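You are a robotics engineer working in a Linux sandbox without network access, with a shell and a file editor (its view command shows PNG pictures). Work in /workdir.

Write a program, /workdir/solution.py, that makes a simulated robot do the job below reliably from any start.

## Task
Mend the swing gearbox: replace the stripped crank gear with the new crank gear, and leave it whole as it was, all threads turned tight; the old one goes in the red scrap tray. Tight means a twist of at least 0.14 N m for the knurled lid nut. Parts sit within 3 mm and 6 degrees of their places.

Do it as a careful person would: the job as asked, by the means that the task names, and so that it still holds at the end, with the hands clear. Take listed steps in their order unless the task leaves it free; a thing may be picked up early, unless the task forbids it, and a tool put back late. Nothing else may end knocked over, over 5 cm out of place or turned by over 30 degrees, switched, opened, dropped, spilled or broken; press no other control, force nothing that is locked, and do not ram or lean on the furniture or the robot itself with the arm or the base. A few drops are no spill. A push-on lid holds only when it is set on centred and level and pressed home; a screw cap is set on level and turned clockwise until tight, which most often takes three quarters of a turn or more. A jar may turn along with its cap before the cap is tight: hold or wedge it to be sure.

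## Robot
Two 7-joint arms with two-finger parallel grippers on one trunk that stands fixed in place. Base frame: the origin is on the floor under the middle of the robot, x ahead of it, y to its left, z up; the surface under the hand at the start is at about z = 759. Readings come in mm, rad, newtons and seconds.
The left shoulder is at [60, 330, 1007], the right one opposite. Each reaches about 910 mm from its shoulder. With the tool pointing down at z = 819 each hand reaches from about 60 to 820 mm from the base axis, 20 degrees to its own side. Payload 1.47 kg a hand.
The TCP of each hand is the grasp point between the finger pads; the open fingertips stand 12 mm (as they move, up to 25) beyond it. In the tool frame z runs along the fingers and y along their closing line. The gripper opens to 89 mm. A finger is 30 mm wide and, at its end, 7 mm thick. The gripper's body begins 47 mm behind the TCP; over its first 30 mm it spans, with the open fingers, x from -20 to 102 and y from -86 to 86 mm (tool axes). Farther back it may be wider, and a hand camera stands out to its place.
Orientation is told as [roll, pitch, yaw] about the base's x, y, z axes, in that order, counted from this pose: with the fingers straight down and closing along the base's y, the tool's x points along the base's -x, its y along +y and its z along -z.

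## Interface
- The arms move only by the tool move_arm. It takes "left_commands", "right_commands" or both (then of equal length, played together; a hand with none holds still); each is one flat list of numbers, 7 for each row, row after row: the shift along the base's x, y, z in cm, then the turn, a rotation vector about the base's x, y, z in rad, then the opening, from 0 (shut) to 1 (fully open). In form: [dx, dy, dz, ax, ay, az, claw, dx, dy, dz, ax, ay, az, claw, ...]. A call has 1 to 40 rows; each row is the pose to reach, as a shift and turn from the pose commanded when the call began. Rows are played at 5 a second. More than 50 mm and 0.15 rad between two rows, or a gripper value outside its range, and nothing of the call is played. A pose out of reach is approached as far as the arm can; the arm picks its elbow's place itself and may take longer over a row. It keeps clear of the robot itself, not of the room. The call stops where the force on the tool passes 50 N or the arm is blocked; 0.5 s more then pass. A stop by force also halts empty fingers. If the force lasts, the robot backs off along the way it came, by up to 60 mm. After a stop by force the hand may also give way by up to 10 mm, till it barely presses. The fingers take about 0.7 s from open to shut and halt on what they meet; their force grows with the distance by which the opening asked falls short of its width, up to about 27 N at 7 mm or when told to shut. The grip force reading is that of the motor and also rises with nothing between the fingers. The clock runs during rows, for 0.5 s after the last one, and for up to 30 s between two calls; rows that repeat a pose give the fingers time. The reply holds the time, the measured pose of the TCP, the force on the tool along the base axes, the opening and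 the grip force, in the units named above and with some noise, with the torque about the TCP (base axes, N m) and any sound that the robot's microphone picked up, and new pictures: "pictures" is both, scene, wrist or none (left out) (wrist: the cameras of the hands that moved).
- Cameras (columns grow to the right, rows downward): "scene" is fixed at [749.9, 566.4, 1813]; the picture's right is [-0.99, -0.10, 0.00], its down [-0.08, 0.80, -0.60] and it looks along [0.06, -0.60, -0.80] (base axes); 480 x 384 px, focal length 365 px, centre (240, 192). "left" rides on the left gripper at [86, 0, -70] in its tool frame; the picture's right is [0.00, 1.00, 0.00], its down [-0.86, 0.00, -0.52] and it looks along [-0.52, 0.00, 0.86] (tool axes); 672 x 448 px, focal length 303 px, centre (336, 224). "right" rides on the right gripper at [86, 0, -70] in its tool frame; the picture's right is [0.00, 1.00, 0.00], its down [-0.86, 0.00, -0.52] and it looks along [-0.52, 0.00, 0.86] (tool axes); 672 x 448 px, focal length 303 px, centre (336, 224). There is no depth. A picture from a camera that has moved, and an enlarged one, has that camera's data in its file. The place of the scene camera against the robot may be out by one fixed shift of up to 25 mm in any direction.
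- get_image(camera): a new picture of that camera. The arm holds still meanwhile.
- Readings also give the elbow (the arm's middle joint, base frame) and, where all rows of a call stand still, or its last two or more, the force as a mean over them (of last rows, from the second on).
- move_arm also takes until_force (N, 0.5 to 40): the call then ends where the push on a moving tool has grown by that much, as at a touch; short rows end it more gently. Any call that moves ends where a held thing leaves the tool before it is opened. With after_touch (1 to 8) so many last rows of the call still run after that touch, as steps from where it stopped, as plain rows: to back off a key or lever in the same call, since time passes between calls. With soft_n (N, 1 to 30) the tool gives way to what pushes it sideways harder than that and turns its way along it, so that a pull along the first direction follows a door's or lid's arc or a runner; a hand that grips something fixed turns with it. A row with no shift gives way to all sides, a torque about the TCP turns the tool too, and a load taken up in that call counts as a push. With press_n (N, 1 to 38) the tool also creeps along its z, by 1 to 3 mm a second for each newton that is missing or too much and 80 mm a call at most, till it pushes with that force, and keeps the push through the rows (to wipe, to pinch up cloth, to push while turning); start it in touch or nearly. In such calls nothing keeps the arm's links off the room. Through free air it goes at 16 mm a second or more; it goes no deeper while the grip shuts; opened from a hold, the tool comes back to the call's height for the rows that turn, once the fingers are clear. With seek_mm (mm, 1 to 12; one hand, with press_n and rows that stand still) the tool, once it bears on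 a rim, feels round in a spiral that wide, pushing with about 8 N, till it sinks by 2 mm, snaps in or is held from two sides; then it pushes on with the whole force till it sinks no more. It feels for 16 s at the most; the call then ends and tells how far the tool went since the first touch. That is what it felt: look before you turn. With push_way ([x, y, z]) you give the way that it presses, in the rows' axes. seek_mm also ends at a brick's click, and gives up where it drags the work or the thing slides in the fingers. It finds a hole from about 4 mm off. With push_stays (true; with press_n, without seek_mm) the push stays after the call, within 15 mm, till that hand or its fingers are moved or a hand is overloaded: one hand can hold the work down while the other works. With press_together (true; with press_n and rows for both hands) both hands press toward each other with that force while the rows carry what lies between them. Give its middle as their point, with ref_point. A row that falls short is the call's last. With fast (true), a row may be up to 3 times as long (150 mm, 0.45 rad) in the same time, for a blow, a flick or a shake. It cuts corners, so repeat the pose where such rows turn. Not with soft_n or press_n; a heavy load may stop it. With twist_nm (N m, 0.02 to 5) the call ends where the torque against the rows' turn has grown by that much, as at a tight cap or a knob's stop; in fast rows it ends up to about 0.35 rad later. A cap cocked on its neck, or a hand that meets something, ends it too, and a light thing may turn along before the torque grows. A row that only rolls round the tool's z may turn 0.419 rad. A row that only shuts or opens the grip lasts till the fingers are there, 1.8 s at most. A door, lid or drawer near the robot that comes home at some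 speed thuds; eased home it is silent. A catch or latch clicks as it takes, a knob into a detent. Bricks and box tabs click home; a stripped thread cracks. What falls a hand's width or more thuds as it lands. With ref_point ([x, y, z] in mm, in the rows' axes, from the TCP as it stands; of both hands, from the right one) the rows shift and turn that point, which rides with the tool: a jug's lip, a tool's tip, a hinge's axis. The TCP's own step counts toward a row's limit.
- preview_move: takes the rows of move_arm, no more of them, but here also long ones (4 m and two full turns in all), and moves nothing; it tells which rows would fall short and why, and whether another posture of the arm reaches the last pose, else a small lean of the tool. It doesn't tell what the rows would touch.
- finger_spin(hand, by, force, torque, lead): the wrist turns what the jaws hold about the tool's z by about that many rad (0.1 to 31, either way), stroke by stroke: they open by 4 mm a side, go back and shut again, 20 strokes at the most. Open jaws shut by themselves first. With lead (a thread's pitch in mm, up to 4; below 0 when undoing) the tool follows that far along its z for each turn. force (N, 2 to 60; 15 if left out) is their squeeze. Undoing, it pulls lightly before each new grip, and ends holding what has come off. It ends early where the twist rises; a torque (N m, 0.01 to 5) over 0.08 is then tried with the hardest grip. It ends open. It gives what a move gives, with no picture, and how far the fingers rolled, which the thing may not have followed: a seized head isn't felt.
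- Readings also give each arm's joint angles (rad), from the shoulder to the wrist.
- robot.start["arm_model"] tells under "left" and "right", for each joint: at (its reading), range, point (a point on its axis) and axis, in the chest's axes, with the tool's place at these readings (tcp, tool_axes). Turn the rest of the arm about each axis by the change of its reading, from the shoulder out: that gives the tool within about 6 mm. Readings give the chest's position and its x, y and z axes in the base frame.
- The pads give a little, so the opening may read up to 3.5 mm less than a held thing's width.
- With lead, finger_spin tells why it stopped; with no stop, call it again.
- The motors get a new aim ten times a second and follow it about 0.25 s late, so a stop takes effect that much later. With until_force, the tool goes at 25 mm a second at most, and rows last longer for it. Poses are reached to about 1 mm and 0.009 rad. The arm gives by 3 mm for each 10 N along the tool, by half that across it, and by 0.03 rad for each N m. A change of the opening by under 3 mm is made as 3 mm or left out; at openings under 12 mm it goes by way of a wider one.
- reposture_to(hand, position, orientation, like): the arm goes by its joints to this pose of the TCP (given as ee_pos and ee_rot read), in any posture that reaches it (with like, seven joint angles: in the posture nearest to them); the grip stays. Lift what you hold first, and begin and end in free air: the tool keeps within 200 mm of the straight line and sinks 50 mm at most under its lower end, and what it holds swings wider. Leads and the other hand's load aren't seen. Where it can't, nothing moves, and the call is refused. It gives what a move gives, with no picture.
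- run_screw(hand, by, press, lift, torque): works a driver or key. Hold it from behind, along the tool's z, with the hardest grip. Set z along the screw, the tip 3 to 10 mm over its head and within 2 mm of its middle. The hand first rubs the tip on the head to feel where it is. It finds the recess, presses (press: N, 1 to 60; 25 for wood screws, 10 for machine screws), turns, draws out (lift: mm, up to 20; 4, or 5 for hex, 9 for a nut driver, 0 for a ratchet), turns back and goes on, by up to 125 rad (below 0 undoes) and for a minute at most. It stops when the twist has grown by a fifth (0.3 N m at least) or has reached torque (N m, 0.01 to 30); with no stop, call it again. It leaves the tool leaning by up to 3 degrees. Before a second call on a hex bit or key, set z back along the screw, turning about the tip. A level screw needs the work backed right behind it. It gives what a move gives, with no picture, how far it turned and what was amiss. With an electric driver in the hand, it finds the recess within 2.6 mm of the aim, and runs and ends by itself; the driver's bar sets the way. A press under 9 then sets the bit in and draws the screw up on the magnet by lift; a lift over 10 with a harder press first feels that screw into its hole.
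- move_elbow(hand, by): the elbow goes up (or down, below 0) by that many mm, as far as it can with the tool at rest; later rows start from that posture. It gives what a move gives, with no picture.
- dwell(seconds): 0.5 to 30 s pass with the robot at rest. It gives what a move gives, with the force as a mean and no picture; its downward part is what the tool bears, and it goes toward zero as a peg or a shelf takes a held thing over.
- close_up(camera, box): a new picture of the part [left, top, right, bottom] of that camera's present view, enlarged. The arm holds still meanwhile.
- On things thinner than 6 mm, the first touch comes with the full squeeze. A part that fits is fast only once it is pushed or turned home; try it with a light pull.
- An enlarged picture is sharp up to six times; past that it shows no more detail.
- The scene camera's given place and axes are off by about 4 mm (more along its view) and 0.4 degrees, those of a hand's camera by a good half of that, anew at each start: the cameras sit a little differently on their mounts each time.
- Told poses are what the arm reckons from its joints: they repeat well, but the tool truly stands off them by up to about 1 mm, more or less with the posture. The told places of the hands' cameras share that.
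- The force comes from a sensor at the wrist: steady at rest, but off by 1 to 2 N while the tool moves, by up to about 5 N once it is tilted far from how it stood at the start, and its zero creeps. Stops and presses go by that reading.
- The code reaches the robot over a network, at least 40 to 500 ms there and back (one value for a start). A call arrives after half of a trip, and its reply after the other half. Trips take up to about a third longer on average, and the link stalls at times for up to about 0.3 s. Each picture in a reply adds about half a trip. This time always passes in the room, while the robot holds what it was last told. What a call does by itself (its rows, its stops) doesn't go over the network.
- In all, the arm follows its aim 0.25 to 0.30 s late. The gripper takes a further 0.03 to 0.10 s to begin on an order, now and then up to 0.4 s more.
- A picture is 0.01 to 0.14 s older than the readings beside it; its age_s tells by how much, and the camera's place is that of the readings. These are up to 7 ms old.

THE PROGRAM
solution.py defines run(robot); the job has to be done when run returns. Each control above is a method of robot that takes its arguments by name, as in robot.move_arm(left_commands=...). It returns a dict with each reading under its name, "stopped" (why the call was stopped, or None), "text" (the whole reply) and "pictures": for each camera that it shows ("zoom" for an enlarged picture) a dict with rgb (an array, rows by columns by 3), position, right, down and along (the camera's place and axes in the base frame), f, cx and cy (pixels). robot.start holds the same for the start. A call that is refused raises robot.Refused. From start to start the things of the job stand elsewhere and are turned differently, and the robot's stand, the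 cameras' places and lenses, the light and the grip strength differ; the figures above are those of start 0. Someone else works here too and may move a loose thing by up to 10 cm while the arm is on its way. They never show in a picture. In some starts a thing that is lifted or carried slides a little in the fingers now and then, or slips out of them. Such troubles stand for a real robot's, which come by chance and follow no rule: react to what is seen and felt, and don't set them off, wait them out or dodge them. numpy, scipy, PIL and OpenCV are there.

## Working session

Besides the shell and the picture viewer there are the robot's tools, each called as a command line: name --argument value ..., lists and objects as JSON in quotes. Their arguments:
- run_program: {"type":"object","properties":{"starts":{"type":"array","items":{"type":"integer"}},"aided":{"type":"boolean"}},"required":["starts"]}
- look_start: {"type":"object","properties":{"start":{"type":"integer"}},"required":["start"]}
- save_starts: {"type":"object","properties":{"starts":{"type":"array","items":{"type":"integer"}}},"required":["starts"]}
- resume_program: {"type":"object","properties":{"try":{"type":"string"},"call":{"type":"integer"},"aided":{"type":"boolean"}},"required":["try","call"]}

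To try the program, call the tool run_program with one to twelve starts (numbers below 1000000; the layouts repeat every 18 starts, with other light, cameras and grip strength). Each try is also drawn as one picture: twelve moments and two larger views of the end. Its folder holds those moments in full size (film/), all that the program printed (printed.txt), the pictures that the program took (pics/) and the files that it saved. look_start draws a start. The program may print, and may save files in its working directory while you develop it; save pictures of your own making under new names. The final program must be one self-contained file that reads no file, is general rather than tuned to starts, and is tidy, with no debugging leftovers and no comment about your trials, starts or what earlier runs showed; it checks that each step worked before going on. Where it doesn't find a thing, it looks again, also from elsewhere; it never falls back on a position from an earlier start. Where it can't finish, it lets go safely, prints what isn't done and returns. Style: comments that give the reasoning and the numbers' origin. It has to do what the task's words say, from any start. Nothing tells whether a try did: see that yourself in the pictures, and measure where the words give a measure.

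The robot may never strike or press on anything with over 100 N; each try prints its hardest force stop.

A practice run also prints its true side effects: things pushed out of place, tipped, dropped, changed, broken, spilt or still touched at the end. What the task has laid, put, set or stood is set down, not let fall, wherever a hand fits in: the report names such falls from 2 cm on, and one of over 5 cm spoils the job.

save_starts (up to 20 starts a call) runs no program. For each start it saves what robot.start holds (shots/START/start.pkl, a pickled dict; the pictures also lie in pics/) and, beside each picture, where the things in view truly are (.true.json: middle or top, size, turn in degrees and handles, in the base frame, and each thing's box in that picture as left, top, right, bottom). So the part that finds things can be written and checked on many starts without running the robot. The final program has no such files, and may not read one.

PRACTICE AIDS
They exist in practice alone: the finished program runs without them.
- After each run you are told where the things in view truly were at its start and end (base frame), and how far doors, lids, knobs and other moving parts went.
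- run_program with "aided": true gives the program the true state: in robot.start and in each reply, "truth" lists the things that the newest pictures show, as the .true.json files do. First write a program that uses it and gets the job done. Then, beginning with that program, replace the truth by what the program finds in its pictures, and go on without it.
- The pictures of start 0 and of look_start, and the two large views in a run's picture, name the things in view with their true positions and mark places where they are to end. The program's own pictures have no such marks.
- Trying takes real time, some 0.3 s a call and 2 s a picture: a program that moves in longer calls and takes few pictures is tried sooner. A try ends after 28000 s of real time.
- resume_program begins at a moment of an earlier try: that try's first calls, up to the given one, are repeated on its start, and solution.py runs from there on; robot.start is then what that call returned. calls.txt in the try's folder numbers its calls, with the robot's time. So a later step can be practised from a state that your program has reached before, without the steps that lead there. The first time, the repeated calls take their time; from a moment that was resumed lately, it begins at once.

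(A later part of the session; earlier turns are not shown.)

```bash
cd /workdir && wc -l src/*.py && cat b.sh && ls dev runs | tail -60
```

```text
  404 src/a_geometry.py
  290 src/b_vision.py
  142 src/c_bench.py
  201 src/d_arm.py
  734 src/e_job.py
 1771 total
#!/bin/bash
cd /workdir
cat src/[a-e]_*.py "$@" > solution.py && python -c "import ast;ast.parse(open('/workdir/solution.py').read())" && python -m pyflakes solution.py 2>/dev/null; wc -l solution.py
050_start61
051_start62
052_start62
053_start62
054_start55
054_start60
054_start61
055_start64
055_start65
055_start66
055_start67
055_start68
055_start69
055_start70
055_start71
056_start77
057_start1008
057_start1009
057_start1010
057_start1011
057_start1012
057_start1013
057_start1014
057_start1015
057_start1016
057_start1017
057_start1018
057_start1019
058_start123456
058_start20002
058_start234567
058_start31337
058_start345679
058_start45678
058_start456790
058_start52341
058_start66061
058_start70007
058_start81234
058_start99991
059_start79
060_start101
060_start106
060_start111
060_start97
061_start101
062_start101
063_start115
064_start110
064_start118
064_start120
065_start110
066_start126
066_start127
066_start130
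066_start131
066_start134
066_start136
066_start139
066_start141
```

```bash
cd /workdir && cat src/a_geometry.py src/d_arm.py
```

```text
"""Mend the swing gearbox: replace its stripped crank gear.

The order is that of the leaflet on the bench: knob, nut, lid, worm wheel and stripped gear come
off, the stripped gear goes into the red tray, then new gear, wheel, lid, nut and knob go on.

One arm does the work. Its hand camera finds each part by fitting the part's outline to the edges
and colours in the pictures. A part is looked at again on the way to every grip, watched while it
is carried and checked once it is fitted. One that was moved or has fallen is searched for, stood
upright within reach (by either arm) and then taken as usual.

Lengths are in mm, angles in rad, forces in N.
"""
import collections
import contextlib
import functools
import itertools
import re

import cv2
import numpy as np
from scipy import ndimage
from scipy.spatial.transform import Rotation


class Setback(Exception):
    """A step did not work, but can be tried again after a new look."""


class Stuck(Exception):
    """The job cannot go on."""


# ---------------------------------------------------------------------------------------------
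# Geometry
# ---------------------------------------------------------------------------------------------

PI = np.pi
X, Y, UP = np.eye(3)
DOWN = np.diag([-1., 1., -1.])  # the tool's axes at zero roll, pitch and yaw


def length(v):
    return np.linalg.norm(v, axis=-1)


def unit(v):
    return v / np.maximum(length(v), 1e-9)[..., None]


def wrap(angle):
    return (angle + PI) % (2 * PI) - PI


def turn(axis, angle=1.):
    """Matrices of turns by angle about axis; without an angle, axis is a rotation vector."""
    vectors = np.asarray(axis, float) * np.asarray(angle, float)[..., None]
    return Rotation.from_rotvec(vectors.reshape(-1, 3)).as_matrix().reshape(vectors.shape + (3,))


def swing(a, b):
    """Rotation vector of the shortest turn from direction a to direction b."""
    return unit(np.cross(a, b)) * np.arccos(np.clip((a * b).sum(-1), -1, 1))[..., None]


def grid(*axes):
    return np.stack(np.meshgrid(*axes, indexing='ij'), -1).reshape(-1, len(axes))


def around(count):
    return np.arange(count) * 2 * PI / count


def peaks(points, scores, apart, count):
    """Indices of the best scoring points that lie at least this far apart."""
    scores, found = np.array(scores, float), []
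    while len(found) < count and np.isfinite(scores).any():
        found.append(np.argmax(scores))
        scores[length(points - points[found[-1]]) < apart] = -np.inf
    return found


def upper_hull(values):
    """Indices of the corners of a string drawn taut over evenly spaced values."""
    corners = [0]
    while corners[-1] < len(values) - 1:
        rises = np.array(values[corners[-1] + 1:]) - values[corners[-1]]
        slopes = rises / np.arange(1, len(rises) + 1)
        corners.append(corners[-1] + 1 + np.flatnonzero(slopes > slopes.max() - .01)[-1])
    return corners


class Pose:
    """A place p and axes R (as columns), or an array of such poses."""

    def __init__(self, p, R=np.eye(3)):
        p = np.asarray(p, float)
        shape = np.broadcast_shapes(p.shape[:-1], R.shape[:-2])
        self.p, self.R = np.broadcast_to(p, shape + (3,)), np.broadcast_to(R, shape + (3, 3))

    def __call__(self, points):
        """Carries a point, or a list of points, from this frame to the outer one."""
        points = np.asarray(points, float)
        if points.ndim == 1:
            return self.p + self.R @ points
        return self.p[..., None, :] + points @ self.R.swapaxes(-1, -2)

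    def local(self, points):
        return (points - self.p) @ self.R

    def __mul__(self, other):
        return Pose(self.p + (self.R @ other.p[..., None])[..., 0], self.R @ other.R)

    def __add__(self, shift):
        return Pose(self.p + shift, self.R)

    def __getitem__(self, index):
        return Pose(self.p[index], self.R[index])

    def inverse(self):
        R = self.R.swapaxes(-1, -2)
        return Pose(-(R @ self.p[..., None])[..., 0], R)

    def about(self, point, R):
        """This pose given the axes R, while its own point stays where it is."""
        return Pose(self(point) - R @ point, R)

    def angle_to(self, other):
        return np.arccos(np.clip(((self.R * other.R).sum((-1, -2)) - 1) / 2, -1, 1))

    @property
    def axis(self):
        return self.R[..., 2]

    @property
    def tilt(self):
        return np.arccos(np.clip(self.R[..., 2, 2], -1, 1))

    @property
    def upright(self):
        return self.tilt < .001

    @property
    def heading(self):
        return np.arctan2(self.R[..., 1, 0], self.R[..., 0, 0])


def circle(radius, z, step, centre=(0, 0)):
    """Points along a level circle, and its direction at each."""
    angles = around(max(10, int(2 * PI * radius / step)))
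    x, y = np.cos(angles), np.sin(angles)
    points = np.stack([centre[0] + radius * x, centre[1] + radius * y, z + 0 * x], 1)
    return points, np.stack([-y, x, 0 * x], 1)


def line(a, b, step):
    """Points along a line, and its direction at each."""
    a, b = np.array(a, float), np.array(b, float)
    count = max(1, int(length(b - a) / step))
    share = (np.arange(count)[:, None] + .5) / count
    return a + share * (b - a), np.tile(unit(b - a), (count, 1))


def skin(low, high, step):
    """Points all over the faces of a block, its corners among them."""
    points = grid(*(np.linspace(a, b, int(np.ceil((b - a) / step)) + 1)
                    for a, b in zip(low, high)))
    return points[((points == low) | (points == high)).any(1)]


class Round:
    """A turned part: its profile (radius, height) from the foot up, the rims that show as edges
    from any side, and the radii at which it has teeth."""

    step = 1.2
    grain = 2.6  # pitch of a search for it: its outline still catches an edge half that far off

    def __init__(self, profile, rims, teeth=()):
        self.profile = np.array([(0, 0), *profile, (0, profile[-1][1])], float)
        self.rims, self.teeth = rims, teeth
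        self.radius, self.height = self.profile.max(0)
        self.middle = UP * self.height / 2
        rings = [a + share * (b - a) for a, b in zip(self.profile, self.profile[1:])
                 for share in np.arange(0, 1, 2.5 / length(b - a))]
        self.points = np.vstack([circle(r, z, 2.5)[0] for r, z in rings])
        # Turned over about its widest part, it looks much the same from above.
        waist = self.profile[self.profile[:, 0] > self.radius - 1, 1].mean()
        self.twins = [Pose(UP * 2 * waist, turn(Y, PI))]

    def covers(self, points):
        radii, heights = self.profile.T
        limit = np.interp(points[..., 2], heights + 1e-4 * np.arange(len(heights)), radii)
        return length(points[..., :2]) < limit - .15

    blocks = covers

    def curves(self, eye):
        """The rims and the silhouette as seen from eye: points, directions, toothed or not."""
        found = [(*circle(r, z, self.step * (1 if r > 4 else .6)), r) for r, z in self.rims]
        distance, bearing = max(length(eye[:2]), 1e-6), np.arctan2(eye[1], eye[0])
        below = PI
        for (r0, z0), (r1, z1) in zip(self.profile, self.profile[1:]):
            # This band of the surface faces the eye within `half` to each side of its bearing.
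            offset = r0 * (z1 - z0) + (r1 - r0) * (eye[2] - z0)
            half = np.arccos(np.clip(offset / max(distance * (z1 - z0), 1e-6), -1, 1))
            if 0 < half < PI:
                for angle in (bearing - half, bearing + half):
                    out = turn(UP, angle) @ X
                    found.append((*line(r0 * out + z0 * UP, r1 * out + z1 * UP, self.step), r0))
            if r0 > 0 and (r0, z0) not in self.rims:
                points, ways = circle(r0, z0, self.step)
                aside = np.arccos(np.clip(points[:, :2] @ eye[:2] / r0 / distance, -1, 1))
                brink = (aside < half) != (aside < below)
                found.append((points[brink], ways[brink], r0))
            below = half
        return [(points, ways, r in self.teeth) for points, ways, r in found]


class Shell:
    """A thin-walled box, open at its top (a tray) or at its foot (a lid)."""

    step = 3.
    grain = 7.

    def __init__(self, size, wall, open_top, holes=()):
        self.size, self.wall = np.array(size, float), wall
        self.open_top, self.holes = open_top, holes
        self.radius, self.height = length(self.size[:2]) / 2, size[2]
        self.middle = UP * self.height / 2
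        half = self.size / 2
        points = np.vstack([skin(self.middle - half + inset, self.middle + half - inset, 3)
                            for inset in (0, wall - .01)])
        self.points = points[~self.hollow(points)]
        # Turned over or end for end, only its holes tell the difference.
        self.twins = [Pose([0, 0, 0]).about(self.middle, turn(axis, PI)) for axis in (X, Y, UP)]

    def hollow(self, points):
        depth = points[..., 2] if self.open_top else self.height - points[..., 2]
        within = (np.abs(points[..., :2]) < self.size[:2] / 2 - self.wall).all(-1)
        return within & (depth > self.wall)

    def covers(self, points):
        return (np.abs(points - self.middle) < self.size / 2 - .15).all(-1)

    def blocks(self, points):
        return self.covers(points) & ~self.hollow(points)

    def curves(self, eye):
        """Its twelve edges, and its holes, sampled densely to give them weight."""
        corners = np.array([[1, 1, 0], [-1, 1, 0], [-1, -1, 0], [1, -1, 0]]) * self.size / 2
        rise = self.height * UP
        found = [line(a, b, self.step) for p, q in zip(corners, np.roll(corners, 1, 0))
                 for a, b in ((p, q), (p + rise, q + rise), (p, p + rise))]
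        face = self.height - (self.wall + .4 if eye[2] < self.height else 0)
        found += [circle(r, face, .7, (x, y)) for x, y, r in self.holes]
        return [(points, ways, False) for points, ways in found]


# ---------------------------------------------------------------------------------------------
# The things of the job
#
# Sizes and places within the gearbox were measured on it with the hand camera. The gearbox frame
# has its origin on the bench under the middle of the lid, x from the nut toward the motor, z up.
# A part's own frame has its origin in the middle of its foot.
# ---------------------------------------------------------------------------------------------

Jaws = collections.namedtuple('Jaws', 'opening width')  # before and after a grip, and during it


class Thing:
    """Something to find. Its colour names an entry of COLOURS, its bulk is a rough radius."""

    def __init__(self, name, colour, bulk, shape):
        self.name, self.colour, self.bulk, self.shape = name, colour, bulk, shape


class Part(Thing):
    """A part of the gearbox.

    seat: where its foot sits in the gearbox. pin: the height of its foot where it meets its pin.
    grip: for the plain grip from above, the TCP's height over the foot, the opening that fits
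    into the gearbox beforehand, and the width held.
    holds: where else the pads can bear: a point, the closing line and the width.
    """

    def __init__(self, name, colour, bulk, shape, seat, pin, grip, holds):
        super().__init__(name, colour, bulk, shape)
        self.seat, self.pin, self.holds = np.array(seat, float), pin, holds
        self.grip_height, self.jaws = grip[0], Jaws(*grip[1:])


def crank_gear(name, colour, radius):
    shape = Round([(radius, 0), (radius, 5.8), (6.8, 5.8), (6.8, 26)],
                  [(radius, 0), (radius, 5.8), (6.8, 5.8), (6.8, 26), (2.9, 26), (2.9, 0)],
                  teeth=[radius])
    return Part(name, colour, 15, shape, seat=(-6, -2, 40), pin=61, grip=(38, 28, 13),
                holds=[((0, 0, 19), Y, 13), ((0, 0, 2.9), Y, 40.5), ((0, 0, 13), UP, 26)])


KNOB = Part('knob', 'black', 10,
            Round([(7, 0), (7, 12), (11, 15), (11, 25.4), (9.9, 27), (3, 28)], [(7, 0), (2.7, 0)]),
            seat=(21, -2, 74), pin=87, grip=(35, 40, 22),
            holds=[((0, 0, 20.5), Y, 22), ((0, 0, 4), Y, 14), ((0, 0, 14), UP, 28)])
NUT = Part('lid nut', 'brass', 10,
           Round([(6, 0), (6, 7.5), (11, 7.5), (10.75, 20)],
                 [(6, 0), (11, 7.5), (10.75, 20), (2.95, 20), (2.95, 0)]),
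           seat=(-37, 0, 72), pin=81, grip=(32, 36, 21.3),
           holds=[((0, 0, 13.8), Y, 21.3), ((0, 0, 10), UP, 20)])
LID = Part('lid', 'grey', 32,
           Shell((96, 56, 16), 2.4, False, holes=[(-37, 0, 3.2), (21, -2, 3.2)]),
           seat=(0, 0, 56), pin=75, grip=(26, 72, 56),
           holds=[((x, 0, 8), Y, 56) for x in (0, -36, 36)]
           + [((x, y, 8), UP, 16) for x, y in ((0, -24), (0, 24), (-44, 0), (44, 0))]
           + [((x, 0, 1.5), X, 2.4) for x in (-46.8, 46.8)]  # by one wall
           + [((x, y, 1.5), Y, 2.4) for x in (0, -27, 27) for y in (-26.8, 26.8)])
WHEEL = Part('worm wheel', 'blue', 13,
             Round([(7, 0), (7, 8), (16.5, 8), (16.5, 13.6), (6.7, 13.6), (6.7, 26)],
                   [(7, 0), (16.5, 8), (16.5, 13.6), (6.7, 13.6), (6.7, 26), (2.9, 26), (2.9, 0)],
                   teeth=[7, 16.5]),
             seat=(21, -2, 40), pin=87, grip=(42.5, 28, 13),
             holds=[((0, 0, 21), Y, 13), ((0, 0, 10.8), Y, 34), ((0, 0, 13), UP, 26)])
OLD_GEAR = crank_gear('stripped crank gear', 'brown', 19.9)
NEW_GEAR = crank_gear('new crank gear', 'white', 19.5)
TRAY = Thing('scrap tray', 'red', 55, Shell((110, 90, 25), 4, True))
TRAY_FLOOR = 4

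# What stays of the gearbox, as blocks (x from, x to, y from, y to, top); later ones win.
HOUSING = [(-62, 130, -40, 63, 8),  # base plate
           *((x, x + 9, y, y + 9, 12) for x in (-58, 117) for y in (-36, 50)),  # its bolts
           (-48, 48, -28, 28, 56), (-45, 45, -25, 25, 40),  # walls and floor of the box
           (8, 45, 13, 22, 55),  # worm
           (48, 62, -2, 36, 68), (62, 130, -22, 56, 95), (130, 150, 12, 22, 56)]  # motor
PINS = [(-37, 0, 81), (-6, -2, 61), (21, -2, 87)]  # stud, crank pin and long shaft, 5 mm thick

# Mean and spread of each colour as (log brightness, log red/green, log blue/green). They are
# taken relative to the bench top, which cancels a camera's gain and colour cast.
COLOURS = [('bench', (-.05, 0, 0), (.25, .012, .018)),
           ('black', (-1.2, -.02, .05), (.35, .05, .06)),
           ('brass', (-.35, .17, -.6), (.45, .07, .18)),
           ('grey', (-.3, -.033, .085), (.45, .02, .025)),
           ('grey', (-.65, -.005, .02), (.18, .02, .03)),  # an upright face, lit by the bench
           ('blue', (-.7, -.32, .5), (.45, .13, .15)),
           ('brown', (-.7, .24, -.34), (.35, .05, .08)),
           ('white', (0, -.017, .04), (.22, .012, .015)),
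           ('green', (-.8, -.24, -.02), (.4, .07, .04)),
           ('red', (-.75, .75, .04), (.45, .2, .09))]


# ---------------------------------------------------------------------------------------------
# The hand, in the tool frame
# ---------------------------------------------------------------------------------------------

OPEN = 88.7


def fingertip(opening):
    """How far the fingertips stand beyond the TCP; they move on arcs (measured by touch)."""
    return np.interp(opening, [0, 12, 30, 40, 56, 66, 89], [24.3, 25.3, 25.1, 24.1, 22, 19.8, 12.3])


def finger_blocks(opening):
    """Opposite corners of the blocks of the finger on the +y side, as the hand camera sees it."""
    inner, tip = opening / 2, fingertip(opening)
    return np.array([[[-14, inner, tip - 50], [14, inner + 9, tip]],
                     [[-10, inner, tip - 50], [10, inner + 12.5, tip - 18]],
                     [[-15, inner, tip - 58], [15, inner + 20, tip - 39]],
                     [[-15, inner, -60], [15, inner + 42, tip - 52]]])


@functools.lru_cache(None)
def hand_points(*openings):
    """Points all over the fingers at these openings, and over body, camera and wrist."""
    finger = [skin(*block, step) for opening in openings
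              for block, step in zip(finger_blocks(opening), (5, 10, 15, 20))]
    body = [skin((-20, -50, -77), (20, 50, -47), 20), skin((20, -25, -100), (102, 25, -47), 20),
            skin((-48, -55, -290), (48, 55, -77), 40)]
    return np.vstack(finger + [points * [1, -1, 1] for points in finger] + body)


class OpenJaws:
    """The edges of the fully open fingers that their camera sees."""

    radius, height, middle = 55, 0, np.zeros(3)
    edges = [((13, 53.65, 11.2), (13, 53.65, -3.8), 1), ((13, 53, 12.16), (13, 48.6, 12.16), .4),
             ((9, 44.4, 9.48), (-10, 44.4, 9.48), 2), ((-13.93, 44.4, 8), (-13.93, 44.4, -22), 2),
             ((10, 56.96, -7), (10, 56.96, -26), 2)]

    def blocks(self, points):
        return np.zeros(points.shape[:-1], bool)

    def curves(self, eye):
        return [(points * side, ways * side, False) for side in ([1, 1, 1], [1, -1, 1])
                for points, ways in (line(*edge) for edge in self.edges)]


def hand_axes(yaw, lean=np.zeros(3)):
    """The tool's axes when it is turned by yaw and then leant by a level rotation vector."""
    return turn(lean) @ turn(UP, yaw) @ DOWN


def yaw_and_lean(tool):
    lean = swing(-UP, tool.axis)
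    return Pose(tool.p, turn(-lean) @ tool.R @ DOWN).heading, lean


# ---------------------------------------------------------------------------------------------
# An arm with its camera
# ---------------------------------------------------------------------------------------------

STRETCH = 640  # from the shoulder to the wrist's hinge; the arm is straight at 649
TWIST = 2.65  # the last joint ends at 3.1 either way; the elbow's swing adds up to 0.4
LEAN = 1.15  # leant further, the gripper's body would meet the bench before the fingertips
GENTLE = 3  # the least touch that stands out from the 1 to 2 N misread in motion


class Arm:
    def __init__(self, robot, side):
        self.robot, self.side, self.sign = robot, side, 1 if side == 'left' else -1
        self.shoulder = np.array(robot.start['chest position']) + [60, 330 * self.sign, 0]
        self.held = self.load = None  # the part in the fingers, and its pose in the tool frame
        self.jaws = None  # how they hold it
        self.snapped = False  # whether a snap was heard since this was last cleared
        self.white = self.shift = None  # the camera's calibration
        self.read(robot.start)
        self.claw = self.opening / OPEN
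        picture = robot.start['pictures'][side]
        axes = np.array([picture['right'], picture['down'], picture['along']]).T
        self.mount = self.tool.inverse() * Pose(picture['position'], axes)
        self.lens = picture['f'], np.array([picture['cx'], picture['cy']])

    def read(self, reply):
        """Takes in a reply's readings, and notices if the held part is gone."""
        turned = Rotation.from_euler('xyz', reply[self.side + '_ee_rot']).as_matrix()
        self.tool = Pose(reply[self.side + '_ee_pos'], turned @ DOWN)
        self.opening = reply[self.side + '_width']
        self.joints = np.array(reply[self.side + '_joint angles'])
        self.roll = self.sign * self.joints[6]
        self.elbow = reply[self.side + '_elbow'][2] - self.shoulder[2]
        self.stopped = reply.get('stopped') or ''
        self.snapped |= bool(re.search('heard: .*snap', reply.get('text', '')))
        if self.held and ('left the tool' in self.stopped or self.opening < 6 < self.jaws.width):
            self.held = None
            raise Setback('it slipped out of the fingers')

    def body(self, opening):
        """Points all over the hand, as it is and at another opening, and its load (tool frame)."""
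        load = [self.load(self.held.shape.points)] if self.held else []
        return np.vstack([hand_points(round(self.opening), round(opening))] + load)

    # Reach

    def bearing(self, point):
        return np.arctan2(point[..., 1] - self.shoulder[1], point[..., 0] - self.shoulder[0])

    def twist(self, tool):
        """About where the last joint stands: zero with the camera pointing away from the arm."""
        return wrap(yaw_and_lean(tool)[0] - self.bearing(tool.p) - PI)

    def stretch(self, tool):
        """By the arm model, the wrist's hinge lies 247 mm behind the TCP and 76 off its axis."""
        way = tool.p - 247 * tool.axis - self.shoulder
        return np.hypot((way * tool.axis).sum(-1), length(np.cross(way, tool.axis)) - 76)

    def reaches(self, tool):
        """Whether the hand gets to these poses, and to 60 mm over them."""
        stretch = np.maximum(self.stretch(tool), self.stretch(tool + 60 * UP))
        return (stretch < STRETCH) & (np.abs(self.twist(tool)) < TWIST) & (tool.tilt > PI - LEAN)

    def drawn_in(self, tool):
        """This pose, brought as much nearer to the shoulder as it takes to reach it."""
        nearer = tool + np.arange(0, 300, 2)[:, None] * (turn(UP, self.bearing(tool.p)) @ -X)
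        return nearer[np.argmax(self.stretch(nearer) < STRETCH)]

    # Motion

    def route(self, goals, step, angle=.14):
        """Poses through these goals in steps that fit a row, with a halt at each goal."""
        start, poses = self.tool, []
        twist = self.roll + wrap(self.twist(start) - self.roll)
        for goal in goals:
            (yaw, lean), (last_yaw, last_lean) = yaw_and_lean(start), yaw_and_lean(goal)
            sweep = wrap(last_yaw - yaw)
            twist += sweep - wrap(self.bearing(goal.p) - self.bearing(start.p))
            if abs(twist) > PI and abs(sweep) > .3:  # the short way would pass the joint's end
                sweep, twist = sweep - 2 * PI * np.sign(twist), wrap(twist)
            count = 1 + int(max(length(goal.p - start.p) / step,
                                (abs(sweep) + length(last_lean - lean)) / angle))
            poses += [Pose(start.p + share * (goal.p - start.p),
                           hand_axes(yaw + share * sweep, lean + share * (last_lean - lean)))
                      for share in np.arange(1, count + 1) / count] + [goal]
            start = goal
        return poses

    def commands(self, poses):
        """Rows are reckoned from the measured pose, so that errors don't add up."""
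        rows = [[*(pose.p - self.tool.p) / 10,
                 *Rotation.from_matrix(pose.R @ self.tool.R.T).as_rotvec(), self.claw]
                for pose in poses]
        return {self.side + '_commands': np.ravel(rows).tolist()}

    def play(self, poses, **options):
        for first in range(0, len(poses), 40):
            reply = self.robot.move_arm(**self.commands(poses[first:first + 40]), **options)
            self.read(reply)
            if 'out of reach' in reply['text']:
                self.stopped = 'out of reach'
            if self.stopped:
                return

    def move(self, *goals, opening=None):
        """Through free air."""
        if opening is not None:
            self.claw = min(opening / OPEN, 1)
        # Carried at 125 mm/s, a part that slips out is not flung along and tipped over.
        self.play(self.route(goals, step=25 if self.held else 45))
        if self.stopped:
            raise Setback('the arm was stopped: ' + self.stopped)

    def reset(self):
        """Takes the empty hand high over the bench, and there back to the arm's first posture."""
        place, angles, joints = (self.robot.start[self.side + reading]
                                 for reading in ('_ee_pos', '_ee_rot', '_joint angles'))
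        high = self.drawn_in(self.tool + UP * (place[2] - self.tool.p[2]))
        self.play(self.route([high], step=45))
        if self.tool.p[2] > place[2] - 100:  # on its way by the joints it may sink by 50 mm
            with contextlib.suppress(self.robot.Refused):
                self.read(self.robot.reposture_to(hand=self.side, position=place,
                                                  orientation=angles, like=joints))

    def unwind(self):
        """A move close by the shoulder can wind its first and third joint up toward their ends at
        3.05. And leaning the hand can swing the elbow down and in, until the trunk blocks it."""
        if np.abs(self.joints[[0, 2]]).max() > 2.2 and not self.held:
            self.reset()
        elif self.elbow < 60:
            self.read(self.robot.move_elbow(hand=self.side, by=200))

    def misses(self, goal):
        """How far the tool is from a goal: distance and angle."""
        return length(goal.p - self.tool.p), goal.angle_to(self.tool)

    def align(self, goal):
        """Gets there exactly. The joints' play leaves an error of about 1 mm, which repeats as
        long as the hand comes from the same side: so it backs off and comes again."""
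        for _ in range(3):
            distance, angle = self.misses(goal)
            if distance < .5 and angle < .008:
                return
            self.move(goal * Pose(-8 * UP), goal)
        distance, angle = self.misses(goal)
        if distance > 3 or angle > .05:
            raise Setback('the hand does not get there')

    def feel(self, goal, force=GENTLE):
        """Goes slowly toward a goal until it touches, and tells how far short it stopped. Since the
        force is misread in motion, a touch only counts when a firmer go gets no farther."""
        for firmer in (0, 4, 4, 4):
            before = self.tool.p
            self.play(self.route([goal], step=3), until_force=force + firmer)
            if not self.stopped or (firmer and length(self.tool.p - before) < 1):
                break
        return self.misses(goal)[0]

    def press(self, force, **options):
        self.play([self.tool] * 3, press_n=force, **options)

    def set_jaws(self, opening):
        self.claw = min(opening / OPEN, 1)
        self.play([self.tool] * 3)

    def spin(self, calls=4, **options):
        """Turns the nut stroke by stroke until that stops, which takes several calls. Tells how
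        far the fingers have rolled."""
        rolled = 0
        for _ in range(calls):
            reply = self.robot.finger_spin(hand=self.side, **options)
            self.read(reply)
            self.claw = self.opening / OPEN
            rolled += sum(map(float, re.findall(r'rolled: (-?[\d.]+)', reply['text'])))
            if self.stopped:
                break
        return rolled

    def can_follow(self, goals):
        poses = self.route(goals, step=150, angle=.5)[:40]
        return 'fall short' not in self.robot.preview_move(**self.commands(poses))['text']

    # Camera

    def snapshot(self):
        picture = self.robot.get_image(camera=self.side)['pictures'][self.side]
        return picture, self.tool, self.opening

    def view(self, picture, tool, opening):
        return View(picture, self.white, tool, opening, self.shift)

    def close_up(self, point, zoom):
        focal, centre = self.lens
        seen = (self.tool * self.mount).local(point)
        half = centre / zoom
        corner = np.clip(centre + focal * seen[:2] / seen[2], half, 2 * centre - half) - half
        box = np.concatenate([corner, corner + 2 * half]).astype(int).tolist()
        picture = self.robot.close_up(camera=self.side, box=box)['pictures']['zoom']
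        return self.view(picture, self.tool, self.opening)
```

```bash
cd /workdir && sed -n 1,380p src/e_job.py
```

```text
# ---------------------------------------------------------------------------------------------
# Ways to hold a part
# ---------------------------------------------------------------------------------------------

def plain_grip(part, spin):
    """The tool's pose in the part's frame for the grip from above in which the part is fitted."""
    return Pose(UP * part.grip_height, hand_axes(spin))


def grips_on(part, point, closing, width):
    """All tool poses (in the part's frame) that put the pads on a hold without fouling the rest
    of the part, their width, and a cost for being shallow, thin or off centre."""
    spins = around(16)[:8] if isinstance(part.shape, Round) and closing is Y else [0]
    square = turn(swing(Y, closing)) @ DOWN
    spin, slant, flip, aside, depth = grid(spins, around(48), [0, PI],
                                           [0, -6, 6, -11, 11], [14, 9, 5, 3]).T
    axes = turn(UP, spin) @ turn(closing, slant) @ square @ turn(UP, flip)
    grips = Pose(point, axes) * Pose(np.stack([-aside, 0 * aside, depth - fingertip(width)], 1))
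    x, y, z = np.moveaxis(grips.inverse()(part.shape.points[::3]), -1, 0)
    fouled = z < -35  # the gripper's body begins at z = -47
    for corner in finger_blocks(width + 16)[:, 1] + 2:
        fouled |= (np.abs(x) < corner[0]) & (np.abs(y) < corner[1]) & (z < corner[2]) \
            & (np.abs(y) > width / 2 + 2)
    clear = ~fouled.any(1)
    cost = (aside / 13) ** 2 + (2.6 / depth) ** 2 + .3 * (width < 6)
    return grips[clear], width, cost[clear]


@functools.lru_cache(None)
def firm_grips(part):
    return [grips_on(part, *hold) for hold in part.holds]


def loose_grips(part, pose):
    """Grips across a part in any level direction. It settles between the pads as it likes, but
    they get it out of a corner where the firm ones don't fit in."""
    middle = part.shape.middle
    for closing in turn(UP, around(24)[:12] + .01) @ X @ pose.R:
        extent = (part.shape.points - middle) @ closing
        if np.ptp(extent) < OPEN - 16:
            point = middle + closing * (extent.max() + extent.min()) / 2
            yield grips_on(part, point, closing, np.ptp(extent))


def toppled(part, ups):
    """If a part is let go with one of these directions pointing up, the one that ends up so."""
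    arms = part.shape.points - part.shape.points.mean(0)
    for _ in range(400):  # a degree at a time, it falls away from its lowest point
        lowest = arms[(ups @ arms.T).argmin(1)]
        ups = unit(ups + .0175 * unit(lowest - ups * (lowest * ups).sum(1)[:, None]))
    return ups


@functools.lru_cache(None)
def rests(part):
    """Directions in a part's frame that may point up when it is let go, and a cost for how far
    from upright it then ends, even if it was tilted 6 degrees more, and how far it has to fall."""
    spins, tilts = grid(around(16), np.radians([0, 8, 16, *range(30, 181, 15)])).T
    ups, steeper = (turn(UP, spins) @ turn(Y, tilts + more) @ UP for more in (0, .1))
    ends = toppled(part, steeper)
    return ups, 3 * np.arccos(ends[:, 2]) + 1.5 * length(swing(ups, ends))


def best_rests(part, grips, jaws):
    """For each grip, the best of these ways to set the part down before the hand meets the bench:
    the direction that is then up, and a cost, which is infinite if there is none."""
    ups, costs = rests(part)
    floor = (part.shape.points @ ups.T).min(0)
    lowest = np.array([(grip(hand_points(*jaws)) @ ups.T).min(0) for grip in grips])
    lean = np.arccos(np.clip(-grips.axis @ ups.T, -1, 1))
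    costs = np.where((lowest < floor + 1.5) | (lean > LEAN), np.inf, costs + lean ** 2 / 2)
    return ups[costs.argmin(1)], costs.min(1)


# ---------------------------------------------------------------------------------------------
# The job
# ---------------------------------------------------------------------------------------------

BENCH_GUESS = np.array([550., 0., 759.])  # the middle of the robot's reach, at the told height
SEEN = .95  # a thing scores 1.2 to 1.8 where it is (see judge), and far less where it isn't
GLIMPSED = .55  # and from 0.9 on where the gearbox hides some of it
SHADED = .35  # between the fingers its colour is lost in the shade, and its edges alone give 0.7
SPARE = 12  # room under hand and load on their way
APPROACH = 45  # the last stretch to a grip runs straight along the fingers, and begins with a look
TIGHT = .18  # N m on the nut: the 0.14 asked, and 0.04 for the error of the wrist's reading
PITCH = .8  # of its M5 thread

# Wide looks: a point on the bench (gearbox frame) and a turn of the hand. The first round covers
# the work place, the others see behind the gearbox and farther out.
LOOKS = [[(-175, 0, 0), (-50, 0, 0), (75, 0, 0)],
         [(120, 40, PI), (-80, -40, PI)],
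         [(-40, -120, PI / 2), (-40, 160, -PI / 2), (-230, 0, -PI / 2), (140, -80, PI / 2)]]


class Job:
    def __init__(self, robot):
        self.robot = robot
        self.arms = [Arm(robot, 'left'), Arm(robot, 'right')]
        self.main = self.arm = None  # the arm that does the job, and the one now at work
        self.frame = self.bench = None
        self.spin = 0  # the main hand's yaw at the gearbox, in the gearbox frame
        self.spare = SPARE
        self.tried = []  # tool poses of the grips since a part was last picked up properly
        self.dead_ends = []  # and those at which one could not be set down
        self.home = {}  # each part's pose in the gearbox, as measured before it is taken off

    def steps(self):
        return [('find the gearbox, the tray and the new gear', self.survey),
                ('pull the knob off', lambda: self.take_off(KNOB)),
                ('unscrew the lid nut', lambda: self.take_off(NUT)),
                ('lift the lid off', lambda: self.take_off(LID)),
                ('lift the worm wheel out', lambda: self.take_off(WHEEL)),
                ('put the stripped gear into the scrap tray', self.scrap),
                ('fit the new crank gear', lambda: self.put_on(NEW_GEAR)),
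                ('fit the worm wheel', lambda: self.put_on(WHEEL)),
                ('fit the lid', lambda: self.put_on(LID)),
                ('screw the lid nut tight', lambda: self.put_on(NUT)),
                ('push the knob home', lambda: self.put_on(KNOB)),
                ('see that the stripped gear is still in the tray', self.review)]

    def persist(self, task, step):
        """Does a step. After a setback it sets aside what it holds and begins the step anew."""
        for _ in range(7):
            try:
                if self.arm and self.arm.held:
                    self.set_aside()
                return step()
            except (Setback, self.robot.Refused) as setback:
                print(f'{task}: {setback}; trying again')
        raise Stuck('it went wrong too often')

    # Getting about

    def travel(self, goal, opening=None):
        """Goes to a pose like a string drawn taut over all that is in the way. Low is safe: from
        higher up, a part that slips out rolls farther."""
        arm = self.arm
        if self.bench is None:  # the hands are then still far above everything
            return arm.move(arm.drawn_in(goal), opening=opening)
        arm.unwind()
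        points = arm.body(arm.opening if opening is None else opening)
        # At 22 mm plus the spare it also clears a part that someone has moved unnoticed.
        heights = np.maximum(self.bench.obstacles(tall=30), 22)
        path = [arm.tool] + arm.route([goal], step=5, angle=.05)[:-1]
        lifts = [max(self.spare - self.bench.gap(heights, pose(points)), 0) for pose in path]
        corners = [arm.drawn_in(path[i] + lifts[i] * UP) for i in upper_hull(lifts)]
        if lifts[0] > 0:
            arm.move(corners[0])
        arm.move(*corners[1:], *([goal] if lifts[-1] > 0 else []), opening=opening)

    def viewpoint(self, point, distance, yaw, opening):
        """A clear pose from which the tool points at a place: from above, or leant if it is far."""
        arm = self.arm
        bearing = arm.bearing(point)
        yaw = bearing + PI + np.clip(wrap(yaw - bearing - PI), -TWIST, TWIST)
        for lean in np.arange(0, .9, .1):
            axes = hand_axes(yaw, turn(UP, bearing) @ -Y * lean)
            pose = Pose(point - distance * axes[:, 2], axes)
            if self.bench:
                gap = self.bench.gap(self.bench.obstacles(tall=30), pose(arm.body(opening)))
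                pose = pose + UP * max(0, self.spare + 3 - gap)
            if arm.stretch(pose) < STRETCH:
                break
        return arm.drawn_in(pose)

    def withdraw(self, arm):
        """Takes a hand back beside the trunk, where it is out of the other's way and view."""
        self.arm = arm
        place = arm.shoulder + [190, 90 * arm.sign, 90]
        twist = np.clip(arm.roll, -2, 2)
        self.travel(Pose(place, hand_axes(arm.bearing(place) + PI + twist)), OPEN)

    def use(self, arm):
        if arm is not self.arm:
            self.withdraw(self.arm)
            self.arm = arm
            arm.reset()
            if arm.white is None:
                self.look_around(LOOKS[0])

    # Finding things

    def look_around(self, looks):
        """Wide views from 290 mm up. The first ones of a camera also serve to calibrate it."""
        arm, shots = self.arm, []
        for x, y, spin in looks:
            yaw = self.frame.heading + self.spin + spin
            self.travel(self.viewpoint(self.frame([x, y, 0]), 290, yaw, OPEN), OPEN)
            shots.append(arm.snapshot())
        if arm.white is None:
            arm.white = bench_colour(shots[0][0]['rgb'])
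            arm.shift = camera_shift([picture for picture, _, _ in shots], shots[0][1])
        views = [arm.view(*shot) for shot in shots]
        if self.bench:
            self.bench.learn(views)
        return views

    def look_closely(self, point, distance, zoom):
        """Three views of a place. The camera rides beside the tool, so turning the hand moves it;
        it then sweeps a circle of 102 mm, which has to keep off the furniture."""
        views, aim = [], point
        if self.bench:
            roomy = self.bench.cells[~self.bench.within(self.bench.tall, 120)]
            aim = np.append(roomy[np.argmin(length(roomy - point)), :2], point[2])
        for twist in np.array([2.1, 0, -2.1]) * np.copysign(1, self.arm.roll):
            yaw = self.arm.bearing(aim) + PI + twist
            self.travel(self.viewpoint(aim, distance, yaw, OPEN), OPEN)
            views.append(self.arm.close_up(point, zoom))
        return views

    def inspect(self, part, pose, reach, spread, least=GLIMPSED):
        """Fits a part near a pose in one new close view. None if it isn't there like that."""
        view = self.arm.close_up(pose(part.shape.middle), 1.8 if part is LID else 3.3)
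        spread = np.array(spread) * [1, 1, 1, 1, 1, part is LID]
        # A coarse search can end on the wrong one of two parallel edges, so a fine one competes.
        poses = fit(part, [view], [pose], reach, spread)
        poses.append(refine(part.shape, pose, [view], spread, (1, .5, .2)))
        score, found = best_of(part, poses, [view])
        return found if score > least else None

    def first_sight(self):
        """The gearbox's rough pose, and the views that show it. If the first pictures don't, the
        hands spread out and turn, so that their fingers hide other parts of the bench."""
        pictures = dict(self.robot.start['pictures'])
        for attempt in range(3):
            views = [View(pictures[arm.side], bench_colour(pictures[arm.side]['rgb']),
                          arm.tool, arm.opening) for arm in self.arms]
            scene = View(pictures['scene'], bench_colour(pictures['scene']['rgb']))
            floors = BENCH_GUESS[2] + np.arange(-75, 76, 25)
            frame, score = find_gearbox(views + [scene], BENCH_GUESS, 700, floors, 12)
            if score > .25:
                return frame, views
            for arm in self.arms:
                place = arm.shoulder + [400, (150 * attempt - 130) * arm.sign, 130]
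                arm.move(Pose(place, hand_axes(arm.bearing(place) + arm.sign * (1 - attempt * 2.))))
                pictures[arm.side] = arm.snapshot()[0]
            pictures['scene'] = self.robot.get_image(camera='scene')['pictures']['scene']
        raise Stuck('the gearbox is nowhere to be seen')

    def choose_arm(self, views):
        """The arm that must reach the gearbox from above and has the least stretch to the rest.
        Its camera best points away from the motor."""
        loose = [blobs(thing, views, self.frame.p, 260, self.frame.p[2], 1)[0] * [1, 1, 0]
                 + UP * self.frame.p[2] for thing in (NEW_GEAR, TRAY)]

        def cost(choice):
            arm, spin = choice
            at_seats = Pose(self.frame([KNOB.seat, NUT.seat]) + 30 * UP,
                            hand_axes(self.frame.heading + spin))
            stretch = max(arm.stretch(at_seats).max(), arm.stretch(Pose(loose, DOWN)).max())
            return stretch + 1000 * (not arm.reaches(at_seats).all()) + 40 * spin
        self.main, self.spin = min(((arm, spin) for arm in self.arms for spin in (0, PI)), key=cost)

    def set_frame(self, knob, nut):
        """The feet of knob and nut sit on the long shaft and the stud, and so give the frame."""
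        seen, drawn = knob - nut, KNOB.seat - NUT.seat
        axes = turn(UP, np.arctan2(seen[1], seen[0]) - np.arctan2(drawn[1], drawn[0]))
        self.frame = Pose((knob + nut) / 2 - axes @ (KNOB.seat + NUT.seat) / 2, axes)

    def foot_of(self, part, views, rise):
        """Where a part on top of the gearbox stands. rise is how far the height may be off."""
        pose, = fit(part, views, [Pose(self.frame(part.seat))], [12, 12, rise],
                    [3, 3, rise / 7, 0, 0, 0])
        if judge(part, pose, views) < GLIMPSED:
            raise Setback(f'the {part.name} does not show on the gearbox')
        return pose.p

    def measure_gearbox(self, views):
        """With the height known, each view places knob and nut by itself. What is left of the
        camera's error, 1 to 2 mm, turns with the hand and so can be told from their true places."""
        feet = np.array([[self.foot_of(part, [view], 0) for part in (KNOB, NUT)] for view in views])
        axes = np.array([view.tool.R[:, :2] for view in views])
        means = feet.mean(1)
        error = np.linalg.lstsq(np.vstack(axes - axes.mean(0)), np.ravel(means - means.mean(0)))[0]
        self.arm.shift = self.arm.shift - [*error, 0]
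        self.set_frame(*(feet.mean(0) - axes.mean(0) @ error))

    def touch_bench(self):
        """The bench's height: pictures tell it to 2 mm, a touch with the shut fingers to 0.5."""
        arm, bench = self.arm, self.bench
        spots = bench.cells[::5, ::5][bench.room(0, None)[::5, ::5] > 35]
        spots = spots[np.argsort(length(spots - self.frame.p))]
        tools = Pose(spots + UP * fingertip(0), hand_axes(self.frame.heading + self.spin))
        heights = bench.obstacles()
        for tool in tools[arm.reaches(tools)]:
            if bench.gap(heights, tool(hand_points(0))) > -1:
                self.travel(tool + 15 * UP, 0)
                if 1 < arm.feel(tool + -8 * UP) < 15:
                    return arm.tool.p[2] - fingertip(0)
                break
        return bench.level

    def survey(self):
        self.bench = None
        self.frame, first_views = self.first_sight()
        self.choose_arm(first_views)
        self.withdraw(next(arm for arm in self.arms if arm is not self.main))
        self.arm = self.main
        wide = self.look_around(LOOKS[0])
        floors = self.frame.p[2] + np.arange(-40, 41, 8)
        self.frame, _ = find_gearbox(wide, self.frame.p, 40, floors, 5)
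        close = self.look_closely(self.frame([-8, 0, 85]), 70, 2)
        self.set_frame(*(self.foot_of(part, close, 20) for part in (KNOB, NUT)))
        self.map_bench(wide)
        self.frame = self.frame + UP * (self.touch_bench() - self.bench.level)
        self.measure_gearbox(close)
        self.map_bench(wide)
        self.find_tray(wide)
        self.find(NEW_GEAR, wide)

    def map_bench(self, views):
        self.bench = Bench(self.frame, views)
        for part in (KNOB, NUT, LID, WHEEL, OLD_GEAR):
            self.bench.where[part] = self.frame * Pose(part.seat)

    def sightings(self, thing, views=None):
        """Yields places where the thing may be, each with the wide views so far, looking farther
        as they run out. Those near the hand, which has just missed or lost it, come first."""
        bench, hand, tried = self.bench, self.arm.tool.p, []
        for looks in LOOKS:
            if not (views and looks is LOOKS[0]):
                views = (views or []) + self.look_around(looks)
            bias = bench.bias(thing, hand)
            for place in blobs(thing, views, self.frame.p, 330, bench.level, 3, bias):
                if all(length(place - other) > thing.bulk for other in tried):
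                    tried.append(place)
                    yield place, views

    def fit_tray(self, views, place, yaws):
        foot = [place[0], place[1], self.bench.level]
        guesses = [Pose(foot, turn(UP, yaw)) for yaw in yaws]
        poses = fit(TRAY, views, guesses, [30, 30, 0], [8, 8, 0, 0, 0, .15], keep=2)
        score, pose = best_of(TRAY, poses, views)
        self.bench.where.pop(TRAY, None)
        if score > .8:
            self.bench.note(TRAY, pose)
        return TRAY in self.bench.where

    def tray_in_place(self):
        """Whether a new picture shows the tray about where it was."""
        pose, view = self.bench.where.get(TRAY), self.arm.view(*self.arm.snapshot())
        return pose is not None and self.fit_tray([view], pose.p, [pose.heading])

    def find_tray(self, views=None):
        for place, views in self.sightings(TRAY, views):
            if self.fit_tray(views, place, around(36)[:18]):
                return
        raise Stuck('the scrap tray is nowhere to be seen')

    def find(self, part, views=None):
        """Searches for a part, wherever and whichever way up it lies. A poor match is only taken
        once all other places have been tried."""
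        bench, best, best_score = self.bench, None, GLIMPSED
        self.spare = SPARE + 1.5 * part.bulk  # until it is found, it may lie on top of anything
        for place, _ in self.sightings(part, views):
            close = self.look_closely(place, *((160, 1.5) if part is LID else (80, 3)))
            bias = bench.bias(part, place)
            place, = blobs(part, close, place, 2 * part.bulk, bench.level, 1, bias)
            pose, score = recognise(part, close, place, bench.doubt(part))
            if score > best_score:
                best, best_score = pose, score
            if score > SEEN:
                break
        if best is None:
            raise Stuck(f'the {part.name} is nowhere to be seen')
        self.spare = SPARE
        bench.note(part, bench.rest(part, best))

    def locate(self, part):
        if part not in self.bench.where:
            self.find(part)
        return self.bench.where[part]

    # Planning

    def on_pin(self, part, pose):
        """Beside its pin, even the slim end of the nut would stand 8.5 mm off."""
        foot = self.frame.local(pose.p)
        return (length((foot - part.seat)[:2]) < 6 and part.seat[2] - 4 < foot[2] < part.pin + 1
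                and pose.tilt < .1)
```

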